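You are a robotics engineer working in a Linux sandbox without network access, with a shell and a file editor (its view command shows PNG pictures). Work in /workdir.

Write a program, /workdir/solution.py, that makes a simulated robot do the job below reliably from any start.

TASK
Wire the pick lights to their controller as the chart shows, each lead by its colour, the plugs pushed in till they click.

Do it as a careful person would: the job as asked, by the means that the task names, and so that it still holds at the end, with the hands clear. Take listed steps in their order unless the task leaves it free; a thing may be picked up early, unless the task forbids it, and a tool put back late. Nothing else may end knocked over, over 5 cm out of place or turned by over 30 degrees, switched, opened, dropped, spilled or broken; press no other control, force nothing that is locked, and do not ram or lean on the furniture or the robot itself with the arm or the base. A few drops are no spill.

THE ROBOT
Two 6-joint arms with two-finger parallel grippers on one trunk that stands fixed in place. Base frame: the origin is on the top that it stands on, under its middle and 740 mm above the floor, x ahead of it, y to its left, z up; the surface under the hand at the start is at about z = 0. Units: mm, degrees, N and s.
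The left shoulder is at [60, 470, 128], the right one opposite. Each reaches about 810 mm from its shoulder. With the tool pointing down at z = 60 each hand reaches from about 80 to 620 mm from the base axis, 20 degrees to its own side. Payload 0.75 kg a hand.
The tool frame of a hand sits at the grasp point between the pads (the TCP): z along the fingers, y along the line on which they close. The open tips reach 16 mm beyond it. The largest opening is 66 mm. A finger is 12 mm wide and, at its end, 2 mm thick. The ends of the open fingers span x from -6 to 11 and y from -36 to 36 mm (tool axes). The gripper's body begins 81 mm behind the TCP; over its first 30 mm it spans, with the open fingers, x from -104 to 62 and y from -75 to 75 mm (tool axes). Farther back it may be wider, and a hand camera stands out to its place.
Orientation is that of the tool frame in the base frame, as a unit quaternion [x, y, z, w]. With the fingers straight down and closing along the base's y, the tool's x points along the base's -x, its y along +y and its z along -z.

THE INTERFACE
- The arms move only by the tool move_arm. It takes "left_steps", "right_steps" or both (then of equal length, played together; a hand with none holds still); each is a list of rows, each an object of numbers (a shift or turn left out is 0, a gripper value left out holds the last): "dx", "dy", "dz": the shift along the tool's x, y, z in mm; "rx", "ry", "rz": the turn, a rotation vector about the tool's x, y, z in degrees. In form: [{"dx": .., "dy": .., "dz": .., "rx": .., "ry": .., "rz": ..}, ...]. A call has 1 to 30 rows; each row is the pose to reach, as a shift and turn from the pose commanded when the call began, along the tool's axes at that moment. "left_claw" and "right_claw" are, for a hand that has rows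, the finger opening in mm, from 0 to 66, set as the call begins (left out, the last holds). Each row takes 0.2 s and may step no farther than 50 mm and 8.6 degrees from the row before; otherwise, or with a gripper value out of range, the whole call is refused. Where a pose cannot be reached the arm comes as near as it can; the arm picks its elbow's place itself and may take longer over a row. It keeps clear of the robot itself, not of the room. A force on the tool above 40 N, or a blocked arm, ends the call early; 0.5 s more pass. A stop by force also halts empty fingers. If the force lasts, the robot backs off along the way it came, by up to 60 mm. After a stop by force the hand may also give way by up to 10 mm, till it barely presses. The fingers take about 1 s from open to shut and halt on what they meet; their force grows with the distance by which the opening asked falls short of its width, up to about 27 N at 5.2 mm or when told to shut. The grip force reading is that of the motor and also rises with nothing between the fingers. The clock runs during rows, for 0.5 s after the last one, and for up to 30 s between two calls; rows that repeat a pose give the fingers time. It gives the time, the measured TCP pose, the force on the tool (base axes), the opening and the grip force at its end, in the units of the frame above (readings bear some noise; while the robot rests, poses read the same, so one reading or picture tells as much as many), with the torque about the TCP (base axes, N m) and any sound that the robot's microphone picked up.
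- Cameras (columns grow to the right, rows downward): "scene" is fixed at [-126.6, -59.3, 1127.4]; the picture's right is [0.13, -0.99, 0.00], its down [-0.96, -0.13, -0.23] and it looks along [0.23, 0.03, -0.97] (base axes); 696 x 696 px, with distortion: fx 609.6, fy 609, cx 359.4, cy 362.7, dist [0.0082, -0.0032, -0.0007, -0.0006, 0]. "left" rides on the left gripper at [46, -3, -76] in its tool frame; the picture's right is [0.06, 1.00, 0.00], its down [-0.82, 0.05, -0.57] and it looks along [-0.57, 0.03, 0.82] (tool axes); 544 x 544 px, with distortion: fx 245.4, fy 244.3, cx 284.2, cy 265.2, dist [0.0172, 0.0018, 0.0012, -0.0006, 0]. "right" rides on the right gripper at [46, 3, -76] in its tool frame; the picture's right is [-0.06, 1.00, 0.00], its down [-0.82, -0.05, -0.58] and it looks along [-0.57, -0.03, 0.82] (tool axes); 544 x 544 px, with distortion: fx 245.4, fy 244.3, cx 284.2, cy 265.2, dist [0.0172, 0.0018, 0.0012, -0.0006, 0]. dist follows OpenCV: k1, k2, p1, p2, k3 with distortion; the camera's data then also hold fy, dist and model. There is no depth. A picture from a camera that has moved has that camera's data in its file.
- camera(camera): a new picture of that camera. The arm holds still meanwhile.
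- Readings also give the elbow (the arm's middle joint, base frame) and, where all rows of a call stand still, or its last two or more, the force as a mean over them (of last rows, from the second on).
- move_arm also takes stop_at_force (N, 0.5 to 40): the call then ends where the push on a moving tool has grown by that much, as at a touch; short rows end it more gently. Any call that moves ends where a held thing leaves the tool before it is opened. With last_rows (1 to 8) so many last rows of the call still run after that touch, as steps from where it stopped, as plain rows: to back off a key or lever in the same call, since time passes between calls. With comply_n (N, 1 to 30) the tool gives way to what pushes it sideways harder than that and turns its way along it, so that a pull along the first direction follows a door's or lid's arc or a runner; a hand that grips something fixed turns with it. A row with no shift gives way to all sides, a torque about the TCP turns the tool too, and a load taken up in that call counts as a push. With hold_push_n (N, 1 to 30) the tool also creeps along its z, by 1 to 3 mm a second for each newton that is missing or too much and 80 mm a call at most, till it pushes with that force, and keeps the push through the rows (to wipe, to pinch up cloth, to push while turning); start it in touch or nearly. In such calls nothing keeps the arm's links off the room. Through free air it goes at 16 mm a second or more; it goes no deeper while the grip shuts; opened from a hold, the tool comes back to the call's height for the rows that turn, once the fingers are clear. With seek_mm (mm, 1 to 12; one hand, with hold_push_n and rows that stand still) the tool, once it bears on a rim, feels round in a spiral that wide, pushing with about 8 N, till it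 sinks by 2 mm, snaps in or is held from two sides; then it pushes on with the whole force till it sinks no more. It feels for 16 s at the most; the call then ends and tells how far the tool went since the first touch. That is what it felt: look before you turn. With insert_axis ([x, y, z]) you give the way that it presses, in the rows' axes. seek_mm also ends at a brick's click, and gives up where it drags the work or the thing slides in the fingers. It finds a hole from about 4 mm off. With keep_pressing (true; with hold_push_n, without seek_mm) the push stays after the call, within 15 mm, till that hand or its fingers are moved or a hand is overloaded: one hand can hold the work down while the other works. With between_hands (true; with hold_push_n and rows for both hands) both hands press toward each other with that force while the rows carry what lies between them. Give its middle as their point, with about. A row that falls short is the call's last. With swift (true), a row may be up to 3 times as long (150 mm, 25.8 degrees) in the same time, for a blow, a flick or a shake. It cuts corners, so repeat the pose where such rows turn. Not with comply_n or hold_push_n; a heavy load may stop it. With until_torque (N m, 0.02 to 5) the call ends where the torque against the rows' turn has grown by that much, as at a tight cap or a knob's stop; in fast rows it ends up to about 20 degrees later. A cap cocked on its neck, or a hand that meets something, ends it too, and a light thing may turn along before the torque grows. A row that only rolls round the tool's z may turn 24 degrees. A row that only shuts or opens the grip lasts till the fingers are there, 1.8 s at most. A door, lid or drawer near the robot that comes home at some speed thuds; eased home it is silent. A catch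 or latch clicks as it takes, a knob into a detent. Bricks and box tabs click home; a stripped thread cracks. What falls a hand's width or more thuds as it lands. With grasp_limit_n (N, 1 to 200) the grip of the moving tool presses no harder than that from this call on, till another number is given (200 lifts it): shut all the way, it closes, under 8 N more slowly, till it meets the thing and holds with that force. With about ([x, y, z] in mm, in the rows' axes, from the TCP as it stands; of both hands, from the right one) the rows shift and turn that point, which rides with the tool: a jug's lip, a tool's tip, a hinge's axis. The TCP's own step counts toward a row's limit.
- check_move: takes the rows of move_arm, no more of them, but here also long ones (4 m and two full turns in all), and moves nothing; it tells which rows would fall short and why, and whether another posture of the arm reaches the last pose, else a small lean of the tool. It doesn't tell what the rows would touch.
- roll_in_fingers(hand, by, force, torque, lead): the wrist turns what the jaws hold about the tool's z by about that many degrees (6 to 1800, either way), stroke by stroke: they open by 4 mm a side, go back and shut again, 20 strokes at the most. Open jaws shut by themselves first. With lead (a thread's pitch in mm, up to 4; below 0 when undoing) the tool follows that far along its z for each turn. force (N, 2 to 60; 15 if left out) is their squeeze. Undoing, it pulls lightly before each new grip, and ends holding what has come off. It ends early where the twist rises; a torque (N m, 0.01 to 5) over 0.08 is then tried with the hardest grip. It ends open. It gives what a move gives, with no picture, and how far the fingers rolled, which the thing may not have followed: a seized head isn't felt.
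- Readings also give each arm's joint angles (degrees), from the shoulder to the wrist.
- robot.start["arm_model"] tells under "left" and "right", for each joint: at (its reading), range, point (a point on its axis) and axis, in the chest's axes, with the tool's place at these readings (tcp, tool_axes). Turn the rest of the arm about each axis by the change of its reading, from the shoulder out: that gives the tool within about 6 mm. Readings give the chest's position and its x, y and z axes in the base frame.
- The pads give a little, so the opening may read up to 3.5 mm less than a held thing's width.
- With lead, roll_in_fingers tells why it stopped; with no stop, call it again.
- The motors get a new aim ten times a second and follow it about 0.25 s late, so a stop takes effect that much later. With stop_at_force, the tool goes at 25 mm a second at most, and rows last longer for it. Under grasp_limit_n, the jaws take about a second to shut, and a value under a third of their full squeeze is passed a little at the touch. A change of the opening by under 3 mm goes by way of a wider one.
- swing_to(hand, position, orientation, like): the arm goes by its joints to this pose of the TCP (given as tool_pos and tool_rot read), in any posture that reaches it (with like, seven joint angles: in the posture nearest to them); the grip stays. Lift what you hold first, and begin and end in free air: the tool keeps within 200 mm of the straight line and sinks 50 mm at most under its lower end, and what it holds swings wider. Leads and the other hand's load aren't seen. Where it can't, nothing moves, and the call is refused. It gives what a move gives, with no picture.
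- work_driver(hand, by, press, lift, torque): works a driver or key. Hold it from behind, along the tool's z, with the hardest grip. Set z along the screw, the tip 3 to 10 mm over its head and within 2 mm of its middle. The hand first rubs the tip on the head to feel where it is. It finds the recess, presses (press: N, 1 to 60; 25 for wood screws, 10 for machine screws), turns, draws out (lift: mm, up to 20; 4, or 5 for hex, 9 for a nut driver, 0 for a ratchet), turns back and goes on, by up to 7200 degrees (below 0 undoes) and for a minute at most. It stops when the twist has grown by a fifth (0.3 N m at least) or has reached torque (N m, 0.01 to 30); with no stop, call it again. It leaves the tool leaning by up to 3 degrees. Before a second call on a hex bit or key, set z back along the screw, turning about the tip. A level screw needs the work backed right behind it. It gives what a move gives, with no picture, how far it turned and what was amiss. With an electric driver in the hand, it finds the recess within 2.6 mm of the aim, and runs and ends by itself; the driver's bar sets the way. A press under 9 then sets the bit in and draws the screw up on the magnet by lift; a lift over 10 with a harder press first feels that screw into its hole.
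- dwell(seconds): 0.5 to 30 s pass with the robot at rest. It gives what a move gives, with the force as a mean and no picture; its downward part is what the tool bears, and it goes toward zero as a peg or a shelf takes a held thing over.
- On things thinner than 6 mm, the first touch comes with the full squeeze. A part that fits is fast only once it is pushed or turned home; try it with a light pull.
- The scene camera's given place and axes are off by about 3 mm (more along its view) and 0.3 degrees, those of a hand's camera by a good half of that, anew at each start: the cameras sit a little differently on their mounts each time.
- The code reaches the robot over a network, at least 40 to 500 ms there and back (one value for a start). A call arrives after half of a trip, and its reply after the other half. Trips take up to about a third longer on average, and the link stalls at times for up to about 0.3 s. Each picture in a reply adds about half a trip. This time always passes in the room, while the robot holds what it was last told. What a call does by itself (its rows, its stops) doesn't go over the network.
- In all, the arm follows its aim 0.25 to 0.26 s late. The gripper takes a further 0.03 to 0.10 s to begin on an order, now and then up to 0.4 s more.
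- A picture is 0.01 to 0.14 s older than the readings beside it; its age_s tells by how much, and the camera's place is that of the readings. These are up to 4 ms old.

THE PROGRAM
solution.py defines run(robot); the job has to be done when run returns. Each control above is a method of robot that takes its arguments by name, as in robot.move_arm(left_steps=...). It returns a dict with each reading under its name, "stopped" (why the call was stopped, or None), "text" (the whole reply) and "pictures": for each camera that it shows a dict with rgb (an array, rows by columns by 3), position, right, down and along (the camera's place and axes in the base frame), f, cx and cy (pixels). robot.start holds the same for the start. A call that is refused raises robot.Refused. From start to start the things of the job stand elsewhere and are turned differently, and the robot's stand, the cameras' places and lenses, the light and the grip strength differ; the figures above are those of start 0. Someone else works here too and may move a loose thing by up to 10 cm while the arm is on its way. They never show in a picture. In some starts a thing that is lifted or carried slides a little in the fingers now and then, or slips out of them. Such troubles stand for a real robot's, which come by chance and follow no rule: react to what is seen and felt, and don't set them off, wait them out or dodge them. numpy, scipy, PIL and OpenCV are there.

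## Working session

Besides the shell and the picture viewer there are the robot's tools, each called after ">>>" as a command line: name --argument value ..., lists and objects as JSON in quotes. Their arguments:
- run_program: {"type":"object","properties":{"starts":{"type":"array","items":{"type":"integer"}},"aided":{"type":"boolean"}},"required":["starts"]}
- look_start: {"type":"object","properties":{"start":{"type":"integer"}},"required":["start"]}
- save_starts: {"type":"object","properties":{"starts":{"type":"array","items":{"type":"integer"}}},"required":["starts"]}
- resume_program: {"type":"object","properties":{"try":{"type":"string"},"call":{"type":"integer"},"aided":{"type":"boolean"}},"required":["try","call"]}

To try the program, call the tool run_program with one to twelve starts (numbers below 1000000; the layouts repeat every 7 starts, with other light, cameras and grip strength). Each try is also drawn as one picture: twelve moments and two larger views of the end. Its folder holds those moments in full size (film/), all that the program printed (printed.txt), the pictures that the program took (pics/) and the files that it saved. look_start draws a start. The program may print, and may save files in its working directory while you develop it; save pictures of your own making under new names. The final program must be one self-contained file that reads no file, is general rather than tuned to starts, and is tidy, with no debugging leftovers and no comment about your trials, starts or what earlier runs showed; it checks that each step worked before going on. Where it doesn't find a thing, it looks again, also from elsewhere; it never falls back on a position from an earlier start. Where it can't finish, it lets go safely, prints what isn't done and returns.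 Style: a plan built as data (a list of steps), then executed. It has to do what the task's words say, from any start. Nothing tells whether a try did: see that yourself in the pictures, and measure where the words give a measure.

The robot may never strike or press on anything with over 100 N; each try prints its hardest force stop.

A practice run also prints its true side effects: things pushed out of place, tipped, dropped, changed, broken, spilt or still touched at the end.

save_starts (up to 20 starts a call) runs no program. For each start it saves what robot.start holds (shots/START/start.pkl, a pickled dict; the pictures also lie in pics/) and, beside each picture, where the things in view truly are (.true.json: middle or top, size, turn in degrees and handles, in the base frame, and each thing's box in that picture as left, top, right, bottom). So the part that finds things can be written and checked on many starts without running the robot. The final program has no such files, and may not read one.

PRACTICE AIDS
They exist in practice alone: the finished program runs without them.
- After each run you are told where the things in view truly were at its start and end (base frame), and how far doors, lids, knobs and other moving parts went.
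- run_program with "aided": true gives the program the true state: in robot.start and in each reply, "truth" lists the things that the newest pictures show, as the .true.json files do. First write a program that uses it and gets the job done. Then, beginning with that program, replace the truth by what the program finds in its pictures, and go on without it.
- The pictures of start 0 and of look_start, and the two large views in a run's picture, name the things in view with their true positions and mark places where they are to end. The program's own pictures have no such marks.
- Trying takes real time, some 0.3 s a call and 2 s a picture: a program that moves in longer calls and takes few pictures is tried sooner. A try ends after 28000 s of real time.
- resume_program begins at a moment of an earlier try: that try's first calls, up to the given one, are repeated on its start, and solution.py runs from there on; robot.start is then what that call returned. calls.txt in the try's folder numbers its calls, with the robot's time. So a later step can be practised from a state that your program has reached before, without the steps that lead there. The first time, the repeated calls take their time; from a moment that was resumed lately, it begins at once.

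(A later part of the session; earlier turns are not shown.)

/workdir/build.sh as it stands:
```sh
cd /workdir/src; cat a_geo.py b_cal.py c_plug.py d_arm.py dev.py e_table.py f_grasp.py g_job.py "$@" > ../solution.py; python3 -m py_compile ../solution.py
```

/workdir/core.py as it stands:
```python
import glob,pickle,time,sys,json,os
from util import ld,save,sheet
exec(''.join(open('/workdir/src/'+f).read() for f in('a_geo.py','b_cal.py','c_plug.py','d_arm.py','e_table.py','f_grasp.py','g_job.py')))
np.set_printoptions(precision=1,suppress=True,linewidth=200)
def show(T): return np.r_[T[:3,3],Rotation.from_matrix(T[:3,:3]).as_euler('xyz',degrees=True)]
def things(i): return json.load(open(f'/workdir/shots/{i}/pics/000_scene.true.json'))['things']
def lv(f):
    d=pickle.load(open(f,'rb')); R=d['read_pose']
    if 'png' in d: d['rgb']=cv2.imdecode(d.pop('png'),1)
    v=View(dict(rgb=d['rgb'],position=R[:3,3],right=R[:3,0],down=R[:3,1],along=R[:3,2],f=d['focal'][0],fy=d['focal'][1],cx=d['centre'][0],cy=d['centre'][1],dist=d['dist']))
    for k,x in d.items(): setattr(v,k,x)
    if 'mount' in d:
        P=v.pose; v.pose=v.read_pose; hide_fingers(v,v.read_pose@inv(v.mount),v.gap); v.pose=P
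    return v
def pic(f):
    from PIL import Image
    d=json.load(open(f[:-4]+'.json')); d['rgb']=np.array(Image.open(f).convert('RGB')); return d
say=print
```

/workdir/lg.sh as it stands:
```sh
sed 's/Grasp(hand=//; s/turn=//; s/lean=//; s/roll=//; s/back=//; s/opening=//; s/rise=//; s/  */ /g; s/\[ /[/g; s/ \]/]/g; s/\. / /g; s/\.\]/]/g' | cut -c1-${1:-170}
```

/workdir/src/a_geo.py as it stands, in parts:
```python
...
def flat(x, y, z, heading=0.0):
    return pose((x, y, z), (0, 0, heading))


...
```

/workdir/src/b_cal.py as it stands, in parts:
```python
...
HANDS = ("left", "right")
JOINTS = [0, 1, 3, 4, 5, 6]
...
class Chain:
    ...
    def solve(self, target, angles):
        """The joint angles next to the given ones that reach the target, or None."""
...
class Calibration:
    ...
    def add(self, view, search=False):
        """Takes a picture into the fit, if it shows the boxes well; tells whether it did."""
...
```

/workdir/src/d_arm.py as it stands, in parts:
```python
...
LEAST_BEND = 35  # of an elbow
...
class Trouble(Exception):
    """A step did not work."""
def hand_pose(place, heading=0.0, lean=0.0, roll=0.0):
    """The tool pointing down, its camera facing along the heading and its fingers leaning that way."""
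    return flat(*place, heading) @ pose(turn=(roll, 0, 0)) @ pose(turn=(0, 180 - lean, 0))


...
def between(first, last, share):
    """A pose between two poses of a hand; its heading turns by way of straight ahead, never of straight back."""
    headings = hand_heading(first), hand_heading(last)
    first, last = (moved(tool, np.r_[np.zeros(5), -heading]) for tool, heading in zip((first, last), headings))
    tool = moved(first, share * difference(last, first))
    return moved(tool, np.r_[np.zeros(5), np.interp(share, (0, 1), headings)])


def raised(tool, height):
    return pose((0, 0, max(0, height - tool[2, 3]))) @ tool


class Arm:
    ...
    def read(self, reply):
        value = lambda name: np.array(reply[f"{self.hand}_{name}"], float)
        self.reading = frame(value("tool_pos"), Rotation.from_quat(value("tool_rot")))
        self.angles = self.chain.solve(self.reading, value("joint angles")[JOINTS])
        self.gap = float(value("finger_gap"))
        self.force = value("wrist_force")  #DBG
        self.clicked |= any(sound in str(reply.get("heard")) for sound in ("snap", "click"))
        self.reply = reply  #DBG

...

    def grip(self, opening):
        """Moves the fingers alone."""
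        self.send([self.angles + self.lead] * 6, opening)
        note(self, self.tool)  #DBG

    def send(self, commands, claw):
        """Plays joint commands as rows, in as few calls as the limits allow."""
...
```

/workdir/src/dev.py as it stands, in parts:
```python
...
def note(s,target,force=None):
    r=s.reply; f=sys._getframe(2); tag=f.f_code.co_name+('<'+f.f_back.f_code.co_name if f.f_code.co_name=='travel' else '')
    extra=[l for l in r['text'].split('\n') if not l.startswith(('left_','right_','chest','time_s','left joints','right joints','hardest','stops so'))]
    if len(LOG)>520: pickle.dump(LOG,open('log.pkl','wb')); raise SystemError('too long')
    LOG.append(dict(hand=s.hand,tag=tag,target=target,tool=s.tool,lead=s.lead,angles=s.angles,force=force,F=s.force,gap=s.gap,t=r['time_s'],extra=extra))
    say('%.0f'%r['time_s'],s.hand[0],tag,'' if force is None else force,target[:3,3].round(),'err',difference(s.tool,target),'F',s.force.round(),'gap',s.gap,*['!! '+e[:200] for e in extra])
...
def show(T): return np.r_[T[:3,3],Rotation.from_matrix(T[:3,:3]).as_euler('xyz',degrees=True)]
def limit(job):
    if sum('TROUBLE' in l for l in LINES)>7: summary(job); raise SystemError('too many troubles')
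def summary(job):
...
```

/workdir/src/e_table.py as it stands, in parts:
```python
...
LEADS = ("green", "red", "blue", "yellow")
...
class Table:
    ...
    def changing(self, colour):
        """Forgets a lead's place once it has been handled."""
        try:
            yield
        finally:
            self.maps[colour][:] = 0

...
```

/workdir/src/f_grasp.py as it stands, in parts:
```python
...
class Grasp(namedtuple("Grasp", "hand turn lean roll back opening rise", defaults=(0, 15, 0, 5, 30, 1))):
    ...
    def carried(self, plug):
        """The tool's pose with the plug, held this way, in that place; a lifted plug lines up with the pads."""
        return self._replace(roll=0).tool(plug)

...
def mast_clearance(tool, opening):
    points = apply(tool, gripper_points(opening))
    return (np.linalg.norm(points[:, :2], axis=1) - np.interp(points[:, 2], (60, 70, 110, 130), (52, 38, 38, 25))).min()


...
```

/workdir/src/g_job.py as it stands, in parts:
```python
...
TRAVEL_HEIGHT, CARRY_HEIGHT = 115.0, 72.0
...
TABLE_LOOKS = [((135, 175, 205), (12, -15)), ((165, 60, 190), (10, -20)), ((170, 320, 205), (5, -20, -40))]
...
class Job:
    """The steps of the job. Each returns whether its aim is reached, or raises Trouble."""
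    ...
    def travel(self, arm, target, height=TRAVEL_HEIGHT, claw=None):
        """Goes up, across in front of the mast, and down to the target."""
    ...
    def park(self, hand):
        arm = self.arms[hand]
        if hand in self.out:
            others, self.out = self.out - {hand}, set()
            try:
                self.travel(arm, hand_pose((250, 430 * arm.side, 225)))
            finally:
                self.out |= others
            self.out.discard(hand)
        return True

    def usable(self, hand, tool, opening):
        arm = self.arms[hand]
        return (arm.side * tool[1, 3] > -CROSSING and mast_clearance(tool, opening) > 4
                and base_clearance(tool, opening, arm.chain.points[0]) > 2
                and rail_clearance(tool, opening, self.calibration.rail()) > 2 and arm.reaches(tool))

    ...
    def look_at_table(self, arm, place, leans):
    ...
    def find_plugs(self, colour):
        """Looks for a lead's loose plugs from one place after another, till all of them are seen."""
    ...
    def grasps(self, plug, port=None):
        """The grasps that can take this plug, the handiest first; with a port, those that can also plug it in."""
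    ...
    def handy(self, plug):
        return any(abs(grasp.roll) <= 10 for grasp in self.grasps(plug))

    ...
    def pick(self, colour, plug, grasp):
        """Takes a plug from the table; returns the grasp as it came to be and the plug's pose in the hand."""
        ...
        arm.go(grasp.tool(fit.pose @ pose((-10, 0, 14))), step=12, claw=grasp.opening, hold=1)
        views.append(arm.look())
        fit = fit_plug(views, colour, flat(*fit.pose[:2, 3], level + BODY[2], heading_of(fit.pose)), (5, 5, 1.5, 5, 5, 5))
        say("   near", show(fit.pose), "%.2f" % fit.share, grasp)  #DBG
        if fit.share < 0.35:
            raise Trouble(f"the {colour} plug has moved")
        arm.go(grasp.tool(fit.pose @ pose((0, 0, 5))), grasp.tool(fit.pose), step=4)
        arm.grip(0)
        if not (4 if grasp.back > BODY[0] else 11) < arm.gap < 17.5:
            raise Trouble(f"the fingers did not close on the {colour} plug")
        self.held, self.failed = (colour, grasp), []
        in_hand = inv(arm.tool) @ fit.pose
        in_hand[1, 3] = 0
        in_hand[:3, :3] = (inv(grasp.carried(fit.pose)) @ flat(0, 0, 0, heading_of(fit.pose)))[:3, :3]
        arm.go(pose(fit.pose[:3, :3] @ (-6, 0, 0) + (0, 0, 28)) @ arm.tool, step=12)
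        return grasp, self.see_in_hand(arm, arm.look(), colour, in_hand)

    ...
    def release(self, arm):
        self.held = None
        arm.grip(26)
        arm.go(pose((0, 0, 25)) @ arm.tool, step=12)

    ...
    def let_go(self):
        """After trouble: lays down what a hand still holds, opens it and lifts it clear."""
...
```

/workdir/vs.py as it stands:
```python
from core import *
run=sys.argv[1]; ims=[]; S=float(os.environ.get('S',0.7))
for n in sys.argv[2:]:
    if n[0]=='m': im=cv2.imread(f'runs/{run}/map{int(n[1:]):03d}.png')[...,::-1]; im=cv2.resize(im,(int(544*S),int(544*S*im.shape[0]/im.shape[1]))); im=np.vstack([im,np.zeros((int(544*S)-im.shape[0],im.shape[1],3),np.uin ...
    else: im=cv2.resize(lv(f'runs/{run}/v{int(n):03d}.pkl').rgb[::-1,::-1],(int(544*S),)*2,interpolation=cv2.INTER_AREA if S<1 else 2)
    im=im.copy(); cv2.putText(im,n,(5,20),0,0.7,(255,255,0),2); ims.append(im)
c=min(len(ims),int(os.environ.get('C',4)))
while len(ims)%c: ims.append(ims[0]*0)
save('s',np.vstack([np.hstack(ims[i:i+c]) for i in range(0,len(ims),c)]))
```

View /workdir/runs/016_start107/film.png

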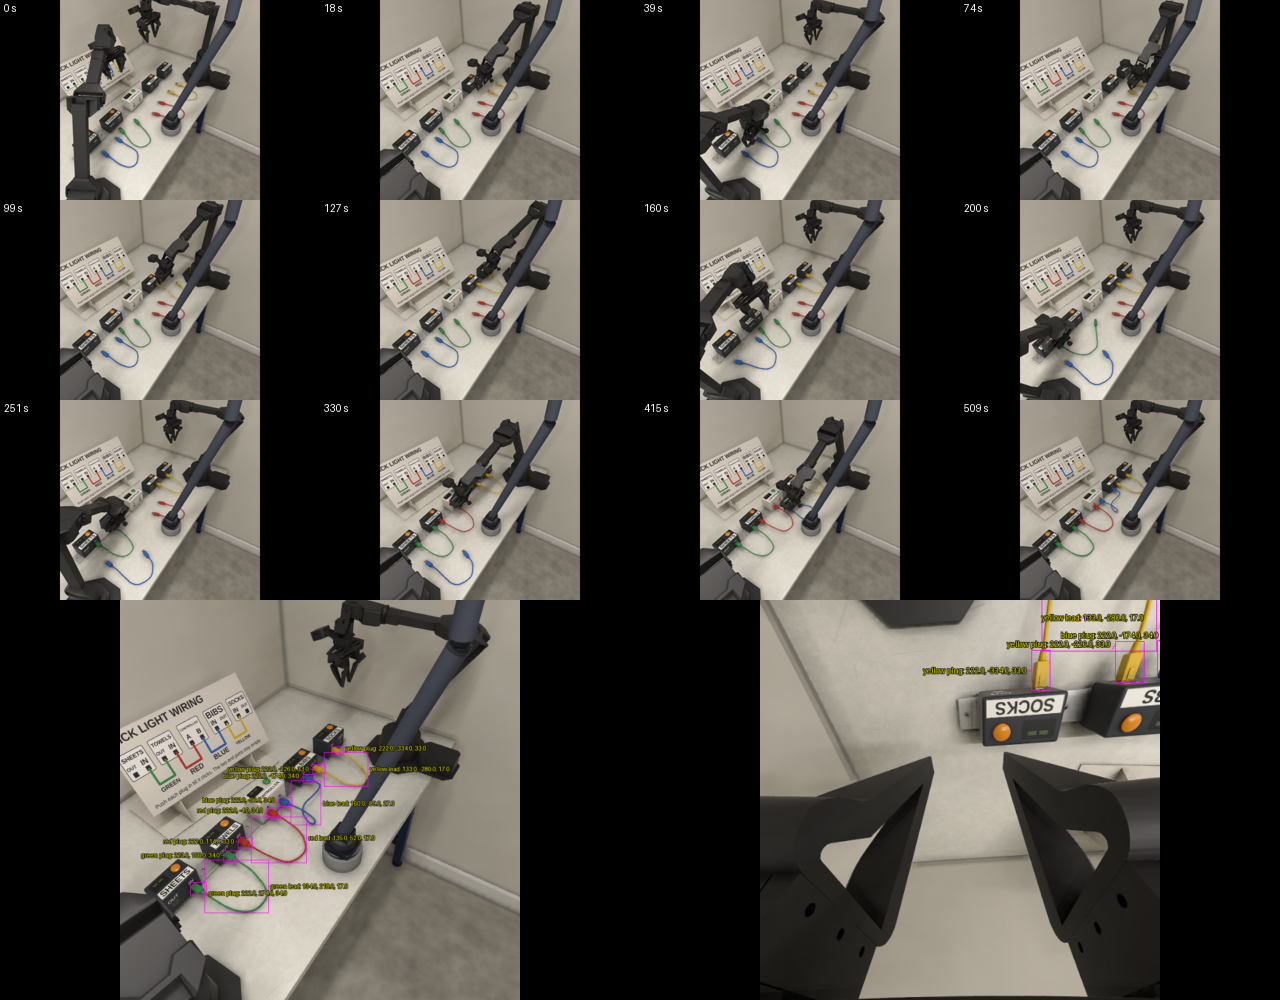

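```bash
cd /workdir; grep -B8 -A1 TROUB runs/016_start102/log.txt | sh lg.sh 150; grep -B3 TROUB runs/016_start104/log.txt | sh lg.sh 150; python3 vs.py 016_start102 74 75 76 79 83 84 85 m88
```

```text
 plug blue [140 -100.5 -60] 0.99
 plug blue [36.5 202.5 100] 0.94
 hover [38.3 199.8 5.7 1.7 -2.3 93.5] 0.75
370 l pick [45 184 34] err [1.4 -0.2 -0 0 -0 0.4] F [1 -1 2] gap 22.8
 view 75
 near [37.4 200 4.9 12.1 -6.6 94] 0.39 'left', 0, 15, 20, 5, 23, 1)
372 l pick [43 195 20] err [-0.1 0.2 1.6 -0.4 -0.2 -0.3] F [3 -1 11] gap 22.5
374 l pick [43 195 21] err [0 0 0 0 0 0] F [1 -0 10] gap 17.5
TROUBLE Trouble('the fingers did not close on the blue plug')
376 l release [40 195 22] err [0 0 0 -0 0 0] F [-0 -0 12] gap 25.6
--
 plug blue [140 -100.5 -60] 0.99
 plug blue [38 202.5 90] 0.97
 hover [36.8 200.1 4.9 2.1 -1.8 91.8] 0.71
391 l pick [43 189 34] err [2 0.4 -1.1 0 0 -0.1] F [1 -1 3] gap 23.1
 view 79
 near [37.1 199.4 5.9 2.2 -0.9 92] 0.66 'left', 0, 15, 20, 1, 23, 1)
393 l pick [43 198 21] err [-2 -0.5 1.2 -0.1 0.3 -0.1] F [1 -1 2] gap 23.1
395 l pick [41 198 22] err [0 0 0 0 0 0] F [0 -2 8] gap 17.5
TROUBLE Trouble('the fingers did not close on the blue plug')
397 l release [39 198 22] err [0 0 0 -0 0 0] F [1 -2 8] gap 26.0
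 near [32.8 196.3 5.3 7.2 1.2 95.4] 0.54 'left', 0, 15, 20, 5, 23, 1)
396 l pick [39 192 20] err [-1 0.8 0.6 0.1 0 0.1] F [1 1 9] gap 23.0
398 l pick [38 192 20] err [0 0 0 0 -0 0] F [2 -1 10] gap 17.5
TROUBLE Trouble('the fingers did not close on the blue plug')
--
 near [30.9 196.8 4.1 5.1 -1 93.5] 0.50 'left', 0, 15, 20, 1, 23, 1)
419 l pick [37 196 19] err [0.4 -0 1.7 0.1 -0.3 0.2] F [2 1 11] gap 22.1
421 l pick [37 196 20] err [0 0 0 -0 0 0] F [3 2 9] gap 17.8
TROUBLE Trouble('the fingers did not close on the blue plug')
```

View /workdir/v/s.png

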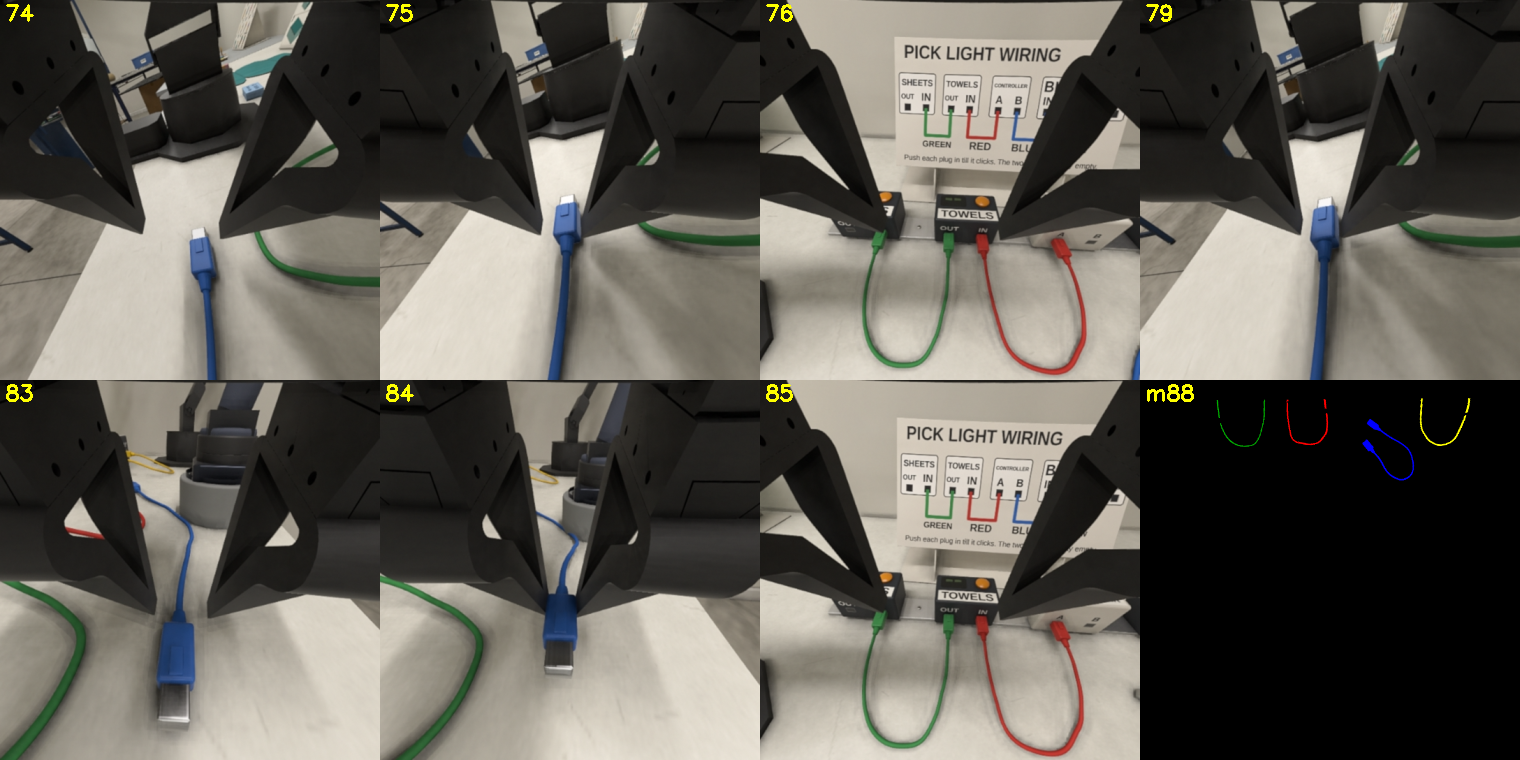

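```bash
cd /workdir/src; python3 - <<'E'
def rep(a,b):
    global s
    assert s.count(a)>=1,a
    s=s.replace(a,b)
s=open('g_job.py').read()
rep("< arm.gap < 17.5:","< arm.gap < 17.5 + abs(grasp.roll) / 10:")
rep('''            try:
                self.travel(arm, hand_pose((250''','''            try:
                arm.bend()
                self.travel(arm, hand_pose((250''')
open('g_job.py','w').write(s)
s=open('d_arm.py').read()
rep('''        self.angles = self.chain.solve(self.reading, value("joint angles")[JOINTS])
''','''        self.angles = value("joint angles")[JOINTS]
        refined = self.chain.solve(self.reading, self.angles) if self.angles[2] > 20 else None
        self.angles = self.angles if refined is None else refined
''')
rep('''    def grip(self, opening):''','''    def bend(self):
        """Draws in an arm that is stretched out; the hand keeps its height and its tilt."""
        missing = LEAST_BEND - self.angles[2]
        if missing > 0:
            change = (missing + 10) * np.array([0, -0.55, 1, 0, -0.45, 0])
            self.send([self.angles + self.lead + share * change for share in np.linspace(0.2, 1, 5)], None)

    def grip(self, opening):''')
open('d_arm.py','w').write(s)
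E
cd ..; sh build.sh; cat > t13.py <<'E'
import re,glob,sys,numpy as np
for f in sorted(sum([glob.glob(f'runs/{r}_*/log.txt') for r in sys.argv[1:]],[])):
    L=open(f).read().split('\n'); first={}; out=[]
    n=int(f.split('start')[1].split('/')[0])
    i=[k for k,l in enumerate(L) if l.startswith('STEP make')]
    if not i: continue
    for l in L[:i[0]]:
        m=re.match(r'\s+plug (\w+) \[(.*)\]',l)
        if m: first.setdefault(m[1],[]).append(np.array(m[2].split(),float))
    done=set()
    for l in L:
        m=re.match(r'\s+pick (\w+) \[(.*)\]',l)
        if m and m[1] not in done:
            done.add(m[1]); p=np.array(m[2].split(),float); out.append('%s %.0f'%(m[1][0],min([np.linalg.norm(p[:2]-q[:2]) for q in first.get(m[1],[])],default=-1)))
    print(n,'L',n%7,' '.join('%s(%.0f,%.0f)'%(c[0],*q[:2]) for c in first for q in first[c]),'|',*out)
E
python3 t13.py 011 016 | sort -k3,3n
```

```text
1 L 1 g(132,15) g(166,98) r(198,-273) r(208,-184) b(140,189) b(168,278) y(98,-345) y(110,-256) | b 2 g 0 r 0 y 261
106 L 1 g(131,14) g(164,96) r(200,-274) r(206,-184) b(138,188) b(167,276) y(96,-346) y(108,-258) | b 0 g 2 r 0 y 263
100 L 2 g(167,62) g(194,147) r(108,-38) r(130,-122) b(174,285) b(172,196) y(130,-318) y(134,-230) | y 2 b 2 g 0 r 2
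107 L 2 g(194,146) g(167,60) r(108,-39) r(131,-124) b(172,195) b(173,285) y(128,-320) y(131,-230) | y 2 b 0 g 0 r 0
2 L 2 g(196,146) g(168,60) r(110,-39) r(130,-122) b(173,195) b(174,285) y(128,-320) y(131,-230) | y 2 b 2 g 2 r 0
101 L 3 g(148,34) g(206,104) r(142,-75) r(174,-154) b(71,182) b(94,94) y(70,-220) y(108,-286) | y 2 b 0 g 2 r 3
108 L 3 g(206,104) g(146,36) r(142,-76) r(176,-156) b(72,180) b(95,93) y(71,-222) y(110,-288) | y 2 b 0 g 2 r 0
3 L 3 g(150,34) g(208,104) r(143,-74) r(174,-156) b(74,182) b(96,94) y(71,-220) y(110,-286) | y 2 b 0 g 2 r 2
102 L 4 g(101,66) g(113,154) r(140,-28) r(170,-112) b(8,242) b(16,148) y(38,-322) y(82,-244) | y 3 g 0 r 0 b 103
109 L 4 g(102,64) g(114,154) r(142,-28) r(173,-114) b(10,242) b(17,148) y(40,-322) y(83,-243) | y 4 g 0 r 0 b 103
4 L 4 g(102,66) g(114,154) r(140,-27) r(172,-111) b(17,150) b(8,243) y(38,-321) y(82,-243) | y 3 g 2 r 0 b 100
103 L 5 g(101,26) g(143,105) r(184,-123) r(140,-204) b(68,144) b(59,237) y(104,-346) y(101,-256) | g 2 r 0 y 2 b 5
110 L 5 g(101,26) g(143,105) r(182,-123) r(140,-204) b(68,142) b(59,236) y(100,-346) | g 3 r 0 y 90 b 3
5 L 5 g(102,27) g(144,106) r(184,-120) r(140,-202) b(68,144) b(59,237) y(104,-345) y(101,-255) | g 2 r 0 y 2 b 7
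104 L 6 g(196,63) g(178,-24) r(92,-98) r(131,-178) b(6,243) b(59,171) y(120,-348) y(131,-258) | g 0 r 0 y 2 b 3
6 L 6 g(176,-24) g(194,63) r(92,-98) r(131,-178) b(6,243) b(59,171) y(119,-348) y(128,-258) | g 2 r 0 y 4 b 2
```

```bash
cd /workdir; cat > src/faults.py <<'E'


# practice only: fault injection
MODE = dict(drop=0.25, scramble=0, blind=0.5)
_run = run
def run(robot):
    rng = np.random.default_rng(int(abs(sum(robot.start['right_tool_pos']) * 1000 + sum(robot.start['left_tool_pos']) * 77)))
    if rng.random() < MODE['blind']:
        print('blind')
        old = Job.overviews
        def overviews(self):
            g = old(self); next(g); yield from g
        Job.overviews = overviews
    old_travel = Job.travel; drops = [0]
    def travel(self, arm, target, height=TRAVEL_HEIGHT, claw=None):
        if self.held and self.held[1].hand == arm.hand and sys._getframe(1).f_code.co_name != 'let_go' and rng.random() < MODE['drop'] and drops[0] < 4 and self.faults:
            drops[0] += 1
            share = rng.uniform(0.1, 1.0)
            mid = between(raised(arm.tool, height), raised(target, height), share)
            while mast_clearance(mid, arm.gap) < 25: mid[0, 3] += 5
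            old_travel(self, arm, mid, height)
            arm.grip(24); arm.grip(0)
            raise Trouble('INJECTED drop %s %s' % (self.held[0], mid[:3, 3].round()))
        return old_travel(self, arm, target, height, claw)
    Job.travel = travel; Job.faults = True
    old_plan = Job.wiring_plan
    def wiring_plan(self):
        self.faults = False
        for colour in rng.permutation(LEADS)[:MODE['scramble']]:
            colour = str(colour)
            try:
                plugs = [p for p in self.find_plugs(colour) if self.handy(p)]
                if not plugs: continue
                plug = plugs[rng.integers(len(plugs))]
                with self.table.changing(colour):
                    grasp, _ = self.pick(colour, plug, next(self.grasps(plug)))
                    for _ in range(300):
                        place = flat(*(plug[:2, 3] + rng.uniform(-130, 130, 2)), rng.uniform(10, 50), rng.uniform(-100, 100))
                        if place[0, 3] > -30 and self.usable(grasp.hand, grasp.carried(place), 40): break
                    print('scramble', colour, show(place)[[0, 1, 2, 5]])
                    self.travel(self.arms[grasp.hand], grasp.carried(place), height=CARRY_HEIGHT)
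                    self.release(self.arms[grasp.hand])
            except Trouble as t:
                print('scramble trouble', t); self.let_go()
        if MODE['scramble']:
            for hand in HANDS: self.look_at_table(self.arms[hand], *TABLE_LOOKS[0])
        self.faults = True
        return old_plan(self)
    Job.wiring_plan = wiring_plan
    _run(robot)
E
sed -i "s/if sum('TROUBLE' in l for l in LINES)>7/if sum('TROUBLE' in l and 'INJECTED' not in l for l in LINES)>9/; s/if len(LOG)>520/if len(LOG)>650/" src/dev.py
sh build.sh faults.py
```

```text
(no output)
```

>>> run_program --starts '[105,111,113,128,114,115,116,117]'

```text
start 105: the program ran to its end; ended at 570 s after 381 calls; force stops 0; side effects: none; picture: runs/018_start105/film.png
truly, at the start (base frame, mm): red lead middle [108.0, -5.0, 3.0]; red plug middle [208.0, -21.0, 7.0], turned -125.0 degrees; red plug middle [156.0, -95.0, 7.0], turned -125.0 degrees; green lead middle [88.0, 129.0, 3.0]; green plug middle [196.0, 131.0, 7.0], turned -125.0 degrees; green plug middle [145.0, 57.0, 7.0], turned -125.0 degrees; blue lead middle [-29.0, 234.0, 3.0]; blue plug middle [69.0, 261.0, 7.0], turned -101.0 degrees; blue plug middle [51.0, 173.0, 7.0], turned -101.0 degrees; yellow lead middle [-12.0, -167.0, 3.0]; yellow plug middle [89.0, -150.0, 7.0], turned -106.0 degrees; yellow plug middle [63.0, -236.0, 7.0], turned -106.0 degrees; wiring chart middle [434.0, -16.0, 131.0], turned -87.0 degrees
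truly, at the end (base frame, mm): red lead middle [135.0, 55.0, 17.0]; red plug middle [223.0, 114.0, 34.0], turned -90.0 degrees; red plug middle [222.0, -4.0, 33.0], turned -90.0 degrees; green lead middle [136.0, 205.0, 17.0]; green plug middle [222.0, 274.0, 33.0], turned -90.0 degrees; green plug middle [222.0, 166.0, 33.0], turned -90.0 degrees; blue lead middle [135.0, -116.0, 17.0]; blue plug middle [222.0, -56.0, 33.0], turned -90.0 degrees; blue plug middle [222.0, -174.0, 33.0], turned -90.0 degrees; yellow lead middle [133.0, -280.0, 17.0]; yellow plug middle [222.0, -226.0, 33.0], turned -90.0 degrees; yellow plug middle [222.0, -334.0, 33.0], turned -90.0 degrees; clip box middle [180.0, 600.0, 9.0], turned -95.0 degrees; soap box middle [50.0, 600.0, 9.0], turned -86.0 degrees; teal mailer right inner wall middle [88.0, 706.0, 2.0], turned to 0.0 degrees (shut 90.0, open 0.0)
truly, parts that move: teal mailer right inner wall turns from 90 (shut) to 0 (open) degrees: 0 at the start, 0 to 0 on the way, 0 at the end; teal mailer right lid wing turns from 90 (shut) to 0 (open) degrees: 0 at the start, 0 to 0 on the way, 0 at the end
blind
All four leads are wired as the chart shows, and every plug has latched.
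picks 13 touches 10 shoves 0 troubles 4 pulls 0 views 112
TROUBLE Trouble('stopped in row 14 (left hand): the arm was blocked; the commanded pose is now the measured on
TROUBLE Trouble('INJECTED drop green [166. 128.  72.]')
TROUBLE Trouble('INJECTED drop red [196.  -2.  72.]')
TROUBLE Trouble('INJECTED drop blue [141.  47.  72.]')

start 111: the program ran to its end; ended at 601 s after 364 calls; force stops 0; side effects: none; picture: runs/018_start111/film.png
truly, at the start (base frame, mm): red lead middle [31.0, -179.0, 3.0]; red plug middle [94.0, -98.0, 7.0], turned -64.0 degrees; red plug middle [133.0, -179.0, 7.0], turned -64.0 degrees; green lead middle [95.0, 37.0, 3.0]; green plug middle [193.0, 65.0, 7.0], turned -100.0 degrees; green plug middle [177.0, -23.0, 7.0], turned -100.0 degrees; blue lead middle [-41.0, 154.0, 3.0]; blue plug middle [5.0, 245.0, 7.0], turned -53.0 degrees; blue plug middle [59.0, 173.0, 7.0], turned -53.0 degrees; yellow lead middle [35.0, -293.0, 3.0]; yellow plug middle [131.0, -257.0, 7.0], turned -96.0 degrees; yellow plug middle [122.0, -347.0, 7.0], turned -96.0 degrees; wiring chart middle [449.0, -29.0, 131.0], turned -102.0 degrees
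truly, at the end (base frame, mm): red lead middle [135.0, 55.0, 16.0]; red plug middle [222.0, 114.0, 33.0], turned -90.0 degrees; red plug middle [222.0, -4.0, 33.0], turned -90.0 degrees; green lead middle [134.0, 220.0, 17.0]; green plug middle [222.0, 274.0, 34.0], turned -90.0 degrees; green plug middle [222.0, 166.0, 33.0], turned -90.0 degrees; blue lead middle [135.0, -115.0, 18.0]; blue plug middle [222.0, -56.0, 33.0], turned -90.0 degrees; blue plug middle [222.0, -174.0, 34.0], turned -90.0 degrees; yellow lead middle [134.0, -281.0, 17.0]; yellow plug middle [222.0, -226.0, 33.0], turned -90.0 degrees; yellow plug middle [222.0, -334.0, 33.0], turned -90.0 degrees; clip box middle [180.0, 600.0, 9.0], turned -95.0 degrees; soap box middle [50.0, 600.0, 9.0], turned -86.0 degrees; teal mailer right inner wall middle [88.0, 706.0, 2.0], turned to 0.0 degrees (shut 90.0, open 0.0); teal mailer right wall top middle [88.0, 740.0, 2.0], turned to 0.0 degrees (shut 90.0, open 0.0)
truly, parts that move: teal mailer right inner wall turns from 90 (shut) to 0 (open) degrees: 0 at the start, 0 to 0 on the way, 0 at the end; teal mailer right wall top turns from 90 (shut) to 0 (open) degrees: 0 at the start, 0 to 0 on the way, 0 at the end
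All four leads are wired as the chart shows, and every plug has latched.
picks 12 touches 12 shoves 0 troubles 1 pulls 0 views 106
TROUBLE Trouble('INJECTED drop red [140. -42.  72.]')

start 113: the program ran to its end; ended at 663 s after 437 calls; force stops 0; side effects: none; picture: runs/018_start113/film.png
truly, at the start (base frame, mm): red lead middle [113.0, -224.0, 3.0]; red plug middle [207.0, -185.0, 7.0], turned -94.0 degrees; red plug middle [201.0, -275.0, 7.0], turned -94.0 degrees; green lead middle [66.0, 87.0, 3.0]; green plug middle [168.0, 97.0, 7.0], turned -111.0 degrees; green plug middle [135.0, 13.0, 7.0], turned -111.0 degrees; blue lead middle [69.0, 258.0, 3.0]; blue plug middle [170.0, 275.0, 7.0], turned -107.0 degrees; blue plug middle [143.0, 189.0, 7.0], turned -107.0 degrees; yellow lead middle [16.0, -290.0, 4.0]; yellow plug middle [113.0, -257.0, 7.0], turned -97.0 degrees; yellow plug middle [102.0, -346.0, 7.0], turned -97.0 degrees; wiring chart middle [405.0, 75.0, 131.0], turned -86.0 degrees
truly, at the end (base frame, mm): red lead middle [137.0, 43.0, 15.0]; red plug middle [222.0, 114.0, 33.0], turned -90.0 degrees; red plug middle [222.0, -4.0, 33.0], turned -90.0 degrees; green lead middle [134.0, 218.0, 17.0]; green plug middle [222.0, 274.0, 33.0], turned -90.0 degrees; green plug middle [222.0, 166.0, 34.0], turned -90.0 degrees; blue lead middle [135.0, -113.0, 17.0]; blue plug middle [222.0, -56.0, 33.0], turned -90.0 degrees; blue plug middle [222.0, -174.0, 34.0], turned -90.0 degrees; yellow lead middle [134.0, -278.0, 17.0]; yellow plug middle [222.0, -226.0, 33.0], turned -90.0 degrees; yellow plug middle [222.0, -334.0, 33.0], turned -90.0 degrees; clip box middle [180.0, 600.0, 9.0], turned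 -95.0 degrees; teal mailer right inner wall middle [88.0, 706.0, 2.0], turned to 0.0 degrees (shut 90.0, open 0.0); wiring chart middle [405.0, 75.0, 131.0], turned -86.0 degrees; teal mailer right wall top middle [88.0, 740.0, 2.0], turned to 0.0 degrees (shut 90.0, open 0.0)
truly, parts that move: teal mailer right inner wall turns from 90 (shut) to 0 (open) degrees: 0 at the start, 0 to 0 on the way, 0 at the end; teal mailer right wall top turns from 90 (shut) to 0 (open) degrees: 0 at the start, 0 to 0 on the way, 0 at the end
All four leads are wired as the chart shows, and every plug has latched.
picks 17 touches 11 shoves 0 troubles 4 pulls 0 views 130
TROUBLE Trouble('INJECTED drop blue [ 49. 191.  72.]')
TROUBLE Trouble('INJECTED drop green [136.  92.  72.]')
TROUBLE Trouble('INJECTED drop green [152. 113.  72.]')
TROUBLE Trouble('INJECTED drop green [163. 143.  72.]')

start 128: the program ran to its end; ended at 586 s after 414 calls; force stops 0; side effects: none; picture: runs/018_start128/film.png
truly, at the start (base frame, mm): red lead middle [35.0, -101.0, 3.0]; red plug middle [113.0, -36.0, 7.0], turned -77.0 degrees; red plug middle [134.0, -124.0, 7.0], turned -77.0 degrees; green lead middle [96.0, 133.0, 3.0]; green plug middle [197.0, 148.0, 7.0], turned -108.0 degrees; green plug middle [170.0, 62.0, 7.0], turned -108.0 degrees; blue lead middle [84.0, 243.0, 3.0]; blue plug middle [176.0, 286.0, 7.0], turned -91.0 degrees; blue plug middle [175.0, 196.0, 7.0], turned -91.0 degrees; yellow lead middle [40.0, -272.0, 3.0]; yellow plug middle [133.0, -231.0, 7.0], turned -93.0 degrees; yellow plug middle [130.0, -321.0, 7.0], turned -93.0 degrees; wiring chart middle [483.0, -22.0, 131.0], turned -96.0 degrees
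truly, at the end (base frame, mm): red lead middle [135.0, 52.0, 18.0]; red plug middle [222.0, 114.0, 34.0], turned -90.0 degrees; red plug middle [223.0, -4.0, 34.0], turned -90.0 degrees; green lead middle [134.0, 218.0, 17.0]; green plug middle [222.0, 274.0, 33.0], turned -90.0 degrees; green plug middle [222.0, 166.0, 33.0], turned -90.0 degrees; blue lead middle [135.0, -113.0, 17.0]; blue plug middle [223.0, -56.0, 34.0], turned -90.0 degrees; blue plug middle [222.0, -174.0, 33.0], turned -90.0 degrees; yellow lead middle [134.0, -280.0, 17.0]; yellow plug middle [222.0, -226.0, 33.0], turned -90.0 degrees; yellow plug middle [222.0, -334.0, 34.0], turned -90.0 degrees
All four leads are wired as the chart shows, and every plug has latched.
picks 16 touches 10 shoves 0 troubles 4 pulls 0 views 124
TROUBLE Trouble('INJECTED drop yellow [ 143. -322.   72.]')
TROUBLE Trouble('INJECTED drop green [173. 255.  72.]')
TROUBLE Trouble('INJECTED drop green [170. 146.  72.]')
TROUBLE Trouble('INJECTED drop blue [ 154. -151.   72.]')

start 114: the program ran to its end; ended at 506 s after 349 calls; force stops 0; side effects: none; picture: runs/018_start114/film.png
truly, at the start (base frame, mm): red lead middle [35.0, -101.0, 3.0]; red plug middle [113.0, -36.0, 7.0], turned -77.0 degrees; red plug middle [134.0, -124.0, 7.0], turned -77.0 degrees; green lead middle [96.0, 133.0, 3.0]; green plug middle [197.0, 148.0, 7.0], turned -108.0 degrees; green plug middle [170.0, 62.0, 7.0], turned -108.0 degrees; blue lead middle [84.0, 243.0, 3.0]; blue plug middle [176.0, 286.0, 7.0], turned -91.0 degrees; blue plug middle [175.0, 196.0, 7.0], turned -91.0 degrees; yellow lead middle [40.0, -272.0, 3.0]; yellow plug middle [133.0, -231.0, 7.0], turned -93.0 degrees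; yellow plug middle [129.0, -321.0, 7.0], turned -93.0 degrees; wiring chart middle [483.0, -22.0, 131.0], turned -96.0 degrees; clip box middle [180.0, 600.0, 9.0], turned -95.0 degrees; teal mailer right lid wing middle [271.0, 795.0, 2.0], turned to 0.0 degrees (shut 90.0, open 0.0); soap box middle [50.0, 600.0, 9.0], turned -86.0 degrees
truly, at the end (base frame, mm): red lead middle [135.0, 55.0, 17.0]; red plug middle [222.0, 114.0, 34.0], turned -90.0 degrees; red plug middle [222.0, -4.0, 34.0], turned -90.0 degrees; green lead middle [134.0, 220.0, 17.0]; green plug middle [222.0, 274.0, 33.0], turned -90.0 degrees; green plug middle [222.0, 166.0, 34.0], turned -90.0 degrees; blue lead middle [135.0, -113.0, 17.0]; blue plug middle [222.0, -56.0, 33.0], turned -90.0 degrees; blue plug middle [222.0, -174.0, 33.0], turned -90.0 degrees; yellow lead middle [134.0, -280.0, 17.0]; yellow plug middle [222.0, -226.0, 33.0], turned -90.0 degrees; yellow plug middle [222.0, -334.0, 33.0], turned -90.0 degrees; clip box middle [180.0, 600.0, 9.0], turned -95.0 degrees; soap box middle [50.0, 600.0, 9.0], turned -86.0 degrees; teal mailer right inner wall middle [88.0, 706.0, 2.0], turned to 0.0 degrees (shut 90.0, open 0.0); teal mailer right wall top middle [88.0, 740.0, 2.0], turned to 0.0 degrees (shut 90.0, open 0.0)
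truly, parts that move: teal mailer right lid wing turns from 90 (shut) to 0 (open) degrees: 0 at the start, 0 to 0 on the way, 0 at the end; teal mailer right inner wall turns from 90 (shut) to 0 (open) degrees: 0 at the start, 0 to 0 on the way, 0 at the end; teal mailer right wall top turns from 90 (shut) to 0 (open) degrees: 0 at the start, 0 to 0 on the way, 0 at the end
All four leads are wired as the chart shows, and every plug has latched.
picks 13 touches 8 shoves 0 troubles 1 pulls 0 views 107
TROUBLE Trouble('INJECTED drop red [134. -77.  72.]')

start 115: the program ran to its end; ended at 704 s after 379 calls; force stops 0; side effects: none; picture: runs/018_start115/film.png
truly, at the start (base frame, mm): red lead middle [78.0, -148.0, 3.0]; red plug middle [146.0, -72.0, 7.0], turned -67.0 degrees; red plug middle [180.0, -155.0, 7.0], turned -67.0 degrees; green lead middle [107.0, 125.0, 6.0]; green plug middle [207.0, 106.0, 7.0], turned -129.0 degrees; green plug middle [150.0, 36.0, 7.0], turned -129.0 degrees; blue lead middle [-3.0, 117.0, 3.0]; blue plug middle [75.0, 184.0, 7.0], turned -76.0 degrees; blue plug middle [97.0, 96.0, 7.0], turned -76.0 degrees; yellow lead middle [14.0, -294.0, 3.0]; yellow plug middle [77.0, -220.0, 7.0], turned -68.0 degrees; yellow plug middle [116.0, -287.0, 7.0], turned -60.0 degrees; wiring chart middle [459.0, -146.0, 131.0], turned -99.0 degrees; clip box middle [180.0, 600.0, 9.0], turned -95.0 degrees
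truly, at the end (base frame, mm): red lead middle [135.0, 54.0, 16.0]; red plug middle [222.0, 114.0, 33.0], turned -90.0 degrees; red plug middle [222.0, -4.0, 33.0], turned -90.0 degrees; green lead middle [136.0, 215.0, 18.0]; green plug middle [222.0, 274.0, 34.0], turned -90.0 degrees; green plug middle [222.0, 166.0, 34.0], turned -90.0 degrees; blue lead middle [135.0, -116.0, 17.0]; blue plug middle [222.0, -56.0, 33.0], turned -90.0 degrees; blue plug middle [222.0, -174.0, 34.0], turned -90.0 degrees; yellow lead middle [133.0, -280.0, 17.0]; yellow plug middle [222.0, -226.0, 33.0], turned -91.0 degrees; yellow plug middle [222.0, -334.0, 33.0], turned -90.0 degrees; clip box middle [180.0, 600.0, 9.0], turned -95.0 degrees; soap box middle [50.0, 600.0, 9.0], turned -86.0 degrees; wiring chart middle [459.0, -146.0, 131.0], turned -99.0 degrees; teal mailer right inner wall middle [88.0, 706.0, 2.0], turned to 0.0 degrees (shut 90.0, open 0.0)
truly, parts that move: teal mailer right inner wall turns from 90 (shut) to 0 (open) degrees: 0 at the start, 0 to 0 on the way, 0 at the end; teal mailer right wall top turns from 90 (shut) to 0 (open) degrees: 0 at the start, 0 to 0 on the way, 0 at the end
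blind
All four leads are wired as the chart shows, and every plug has latched.
picks 14 touches 9 shoves 0 troubles 3 pulls 0 views 115
TROUBLE Trouble('INJECTED drop red [153.  16.  72.]')
TROUBLE Trouble('INJECTED drop blue [132.  50.  72.]')
TROUBLE Trouble('INJECTED drop blue [158. -27.  72.]')

start 116: the program ran to its end; ended at 592 s after 377 calls; force stops 0; side effects: none; picture: runs/018_start116/film.png
truly, at the start (base frame, mm): red lead middle [70.0, -100.0, 3.0]; red plug middle [141.0, -28.0, 7.0], turned -71.0 degrees; red plug middle [171.0, -113.0, 7.0], turned -71.0 degrees; green lead middle [20.0, 125.0, 3.0]; green plug middle [117.0, 156.0, 7.0], turned -99.0 degrees; green plug middle [103.0, 67.0, 7.0], turned -99.0 degrees; blue lead middle [-74.0, 190.0, 3.0]; blue plug middle [13.0, 243.0, 7.0], turned -85.0 degrees; blue plug middle [21.0, 153.0, 7.0], turned -85.0 degrees; yellow lead middle [-24.0, -237.0, 3.0]; yellow plug middle [78.0, -242.0, 7.0], turned -119.0 degrees; yellow plug middle [35.0, -321.0, 7.0], turned -119.0 degrees; teal mailer right lid wing middle [271.0, 795.0, 2.0], turned to 0.0 degrees (shut 90.0, open 0.0); wiring chart middle [428.0, 67.0, 131.0], turned -91.0 degrees; soap box middle [50.0, 600.0, 9.0], turned -86.0 degrees
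truly, at the end (base frame, mm): red lead middle [135.0, 55.0, 18.0]; red plug middle [223.0, 114.0, 34.0], turned -90.0 degrees; red plug middle [222.0, -4.0, 34.0], turned -90.0 degrees; green lead middle [134.0, 220.0, 17.0]; green plug middle [223.0, 274.0, 34.0], turned -90.0 degrees; green plug middle [222.0, 166.0, 33.0], turned -90.0 degrees; blue lead middle [135.0, -116.0, 17.0]; blue plug middle [222.0, -56.0, 33.0], turned -90.0 degrees; blue plug middle [222.0, -174.0, 34.0], turned -90.0 degrees; yellow lead middle [133.0, -278.0, 17.0]; yellow plug middle [222.0, -226.0, 34.0], turned -90.0 degrees; yellow plug middle [221.0, -334.0, 33.0], turned -90.0 degrees; clip box middle [180.0, 600.0, 9.0], turned -95.0 degrees; soap box middle [50.0, 600.0, 9.0], turned -86.0 degrees; teal mailer right inner wall middle [88.0, 706.0, 2.0], turned to 0.0 degrees (shut 90.0, open 0.0); teal mailer right wall top middle [88.0, 740.0, 2.0], turned to 0.0 degrees (shut 90.0, open 0.0)
truly, parts that move: teal mailer right lid wing turns from 90 (shut) to 0 (open) degrees: 0 at the start, 0 to 0 on the way, 0 at the end; teal mailer right inner wall turns from 90 (shut) to 0 (open) degrees: 0 at the start, 0 to 0 on the way, 0 at the end; teal mailer right wall top turns from 90 (shut) to 0 (open) degrees: 0 at the start, 0 to 0 on the way, 0 at the end
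All four leads are wired as the chart shows, and every plug has latched.
picks 14 touches 9 shoves 0 troubles 4 pulls 0 views 113
TROUBLE Trouble('INJECTED drop yellow [ 154. -312.   72.]')
TROUBLE Trouble('INJECTED drop red [157.  59.  72.]')
TROUBLE Trouble('INJECTED drop red [172. -27.  72.]')
TROUBLE Trouble('INJECTED drop blue [144.  12.  72.]')

start 117: the program crashed; ended at 1152 s after 829 calls; force stops 0; side effects: pick yellow lead b is still touched; picture: runs/018_start117/film.png
truly, at the start (base frame, mm): red lead middle [79.0, -116.0, 3.0]; red plug middle [181.0, -124.0, 7.0], turned -121.0 degrees; red plug middle [135.0, -201.0, 7.0], turned -121.0 degrees; green lead middle [35.0, 101.0, 3.0]; green plug middle [141.0, 107.0, 7.0], turned -118.0 degrees; green plug middle [99.0, 27.0, 7.0], turned -118.0 degrees; blue lead middle [-28.0, 185.0, 3.0]; blue plug middle [60.0, 237.0, 7.0], turned -85.0 degrees; blue plug middle [67.0, 147.0, 7.0], turned -85.0 degrees; yellow lead middle [7.0, -302.0, 3.0]; yellow plug middle [97.0, -253.0, 7.0], turned -88.0 degrees; yellow plug middle [101.0, -343.0, 7.0], turned -88.0 degrees; wiring chart middle [438.0, -130.0, 131.0], turned -77.0 degrees
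truly, at the end (base frame, mm): red lead middle [135.0, 55.0, 17.0]; red plug middle [222.0, 114.0, 33.0], turned -91.0 degrees; red plug middle [222.0, -4.0, 34.0], turned -90.0 degrees; green lead middle [135.0, 212.0, 18.0]; green plug middle [222.0, 274.0, 34.0], turned -90.0 degrees; green plug middle [223.0, 166.0, 34.0], turned -90.0 degrees; blue lead middle [-24.0, 185.0, 3.0]; blue plug middle [60.0, 237.0, 7.0], turned -85.0 degrees; blue plug middle [74.0, 154.0, 7.0], turned -83.0 degrees; yellow lead middle [96.0, -272.0, 10.0]; yellow plug middle [139.0, -161.0, 7.0], turned -50.0 degrees; yellow plug middle [210.0, -320.0, 32.0], turned -90.0 degrees; wiring chart middle [438.0, -130.0, 131.0], turned -77.0 degrees
blind
Traceback (most recent call last):
  File "solution.py", line 1409, in run
    _run(robot)
    ~~~~^^^^^^^
  File "solution.py", line 1352, in run
    carry_out(job, job.wiring_plan())
    ~~~~~~~~~^^^^^^^^^^^^^^^^^^^^^^^^
  File "solution.py", line 1333, in carry_out
    if step.action(*step.arguments):
       ~~~~~~~~~~~^^^^^^^^^^^^^^^^^
  File "solution.py", line 1296, in wire
    self.advance(colour, ports)
    ~~~~~~~~~~~~^^^^^^^^^^^^^^^
  File "solution.py", line 1270, in advance
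    return self.plug_in(colour, plug, grasp, port)
           ~~~~~~~~~~~~^^^^^^^^^^^^^^^^^^^^^^^^^^^
  File "solution.py", line 1232, in plug_in
    if grasp.firm and self.can_insert(arm, in_hand, port) and self.insert(arm, colour, in_hand, port):
                                                              ~~~~~~~~~~~^^^^^^^^^^^^^^^^^^^^^^^^^^^^
  File "solution.py", line 1184, in insert
    if self.push(arm, in_hand, port, (5, 7, 9), aim + correction / 2)[0] > 3:
       ~~~~~~~~~^^^^^^^^^^^^^^^^^^^^^^^^^^^^^^^^^^^^^^^^^^^^^^^^^^^^^
  File "solution.py", line 1143, in push
    arm.press(self.seat(port, depth) @ pose((0, *aim)) @ inv(in_hand), mouth, force)
    ~~~~~~~~~^^^^^^^^^^^^^^^^^^^^^^^^^^^^^^^^^^^^^^^^^^^^^^^^^^^^^^^^^^^^^^^^^^^^^^^
  File "solution.py", line 636, in press
    note(self, target, force)  #DBG
    ~~~~^^^^^^^^^^^^^^^^^^^^^
  File "solution.py", line 694, in note
    if len(LOG)>650: pickle.dump(LOG,open('log.pkl','wb')); raise SystemError('too long')
                                                            ^^^^^^^^^^^^^^^^^^^^^^^^^^^^^
SystemError: too long
```

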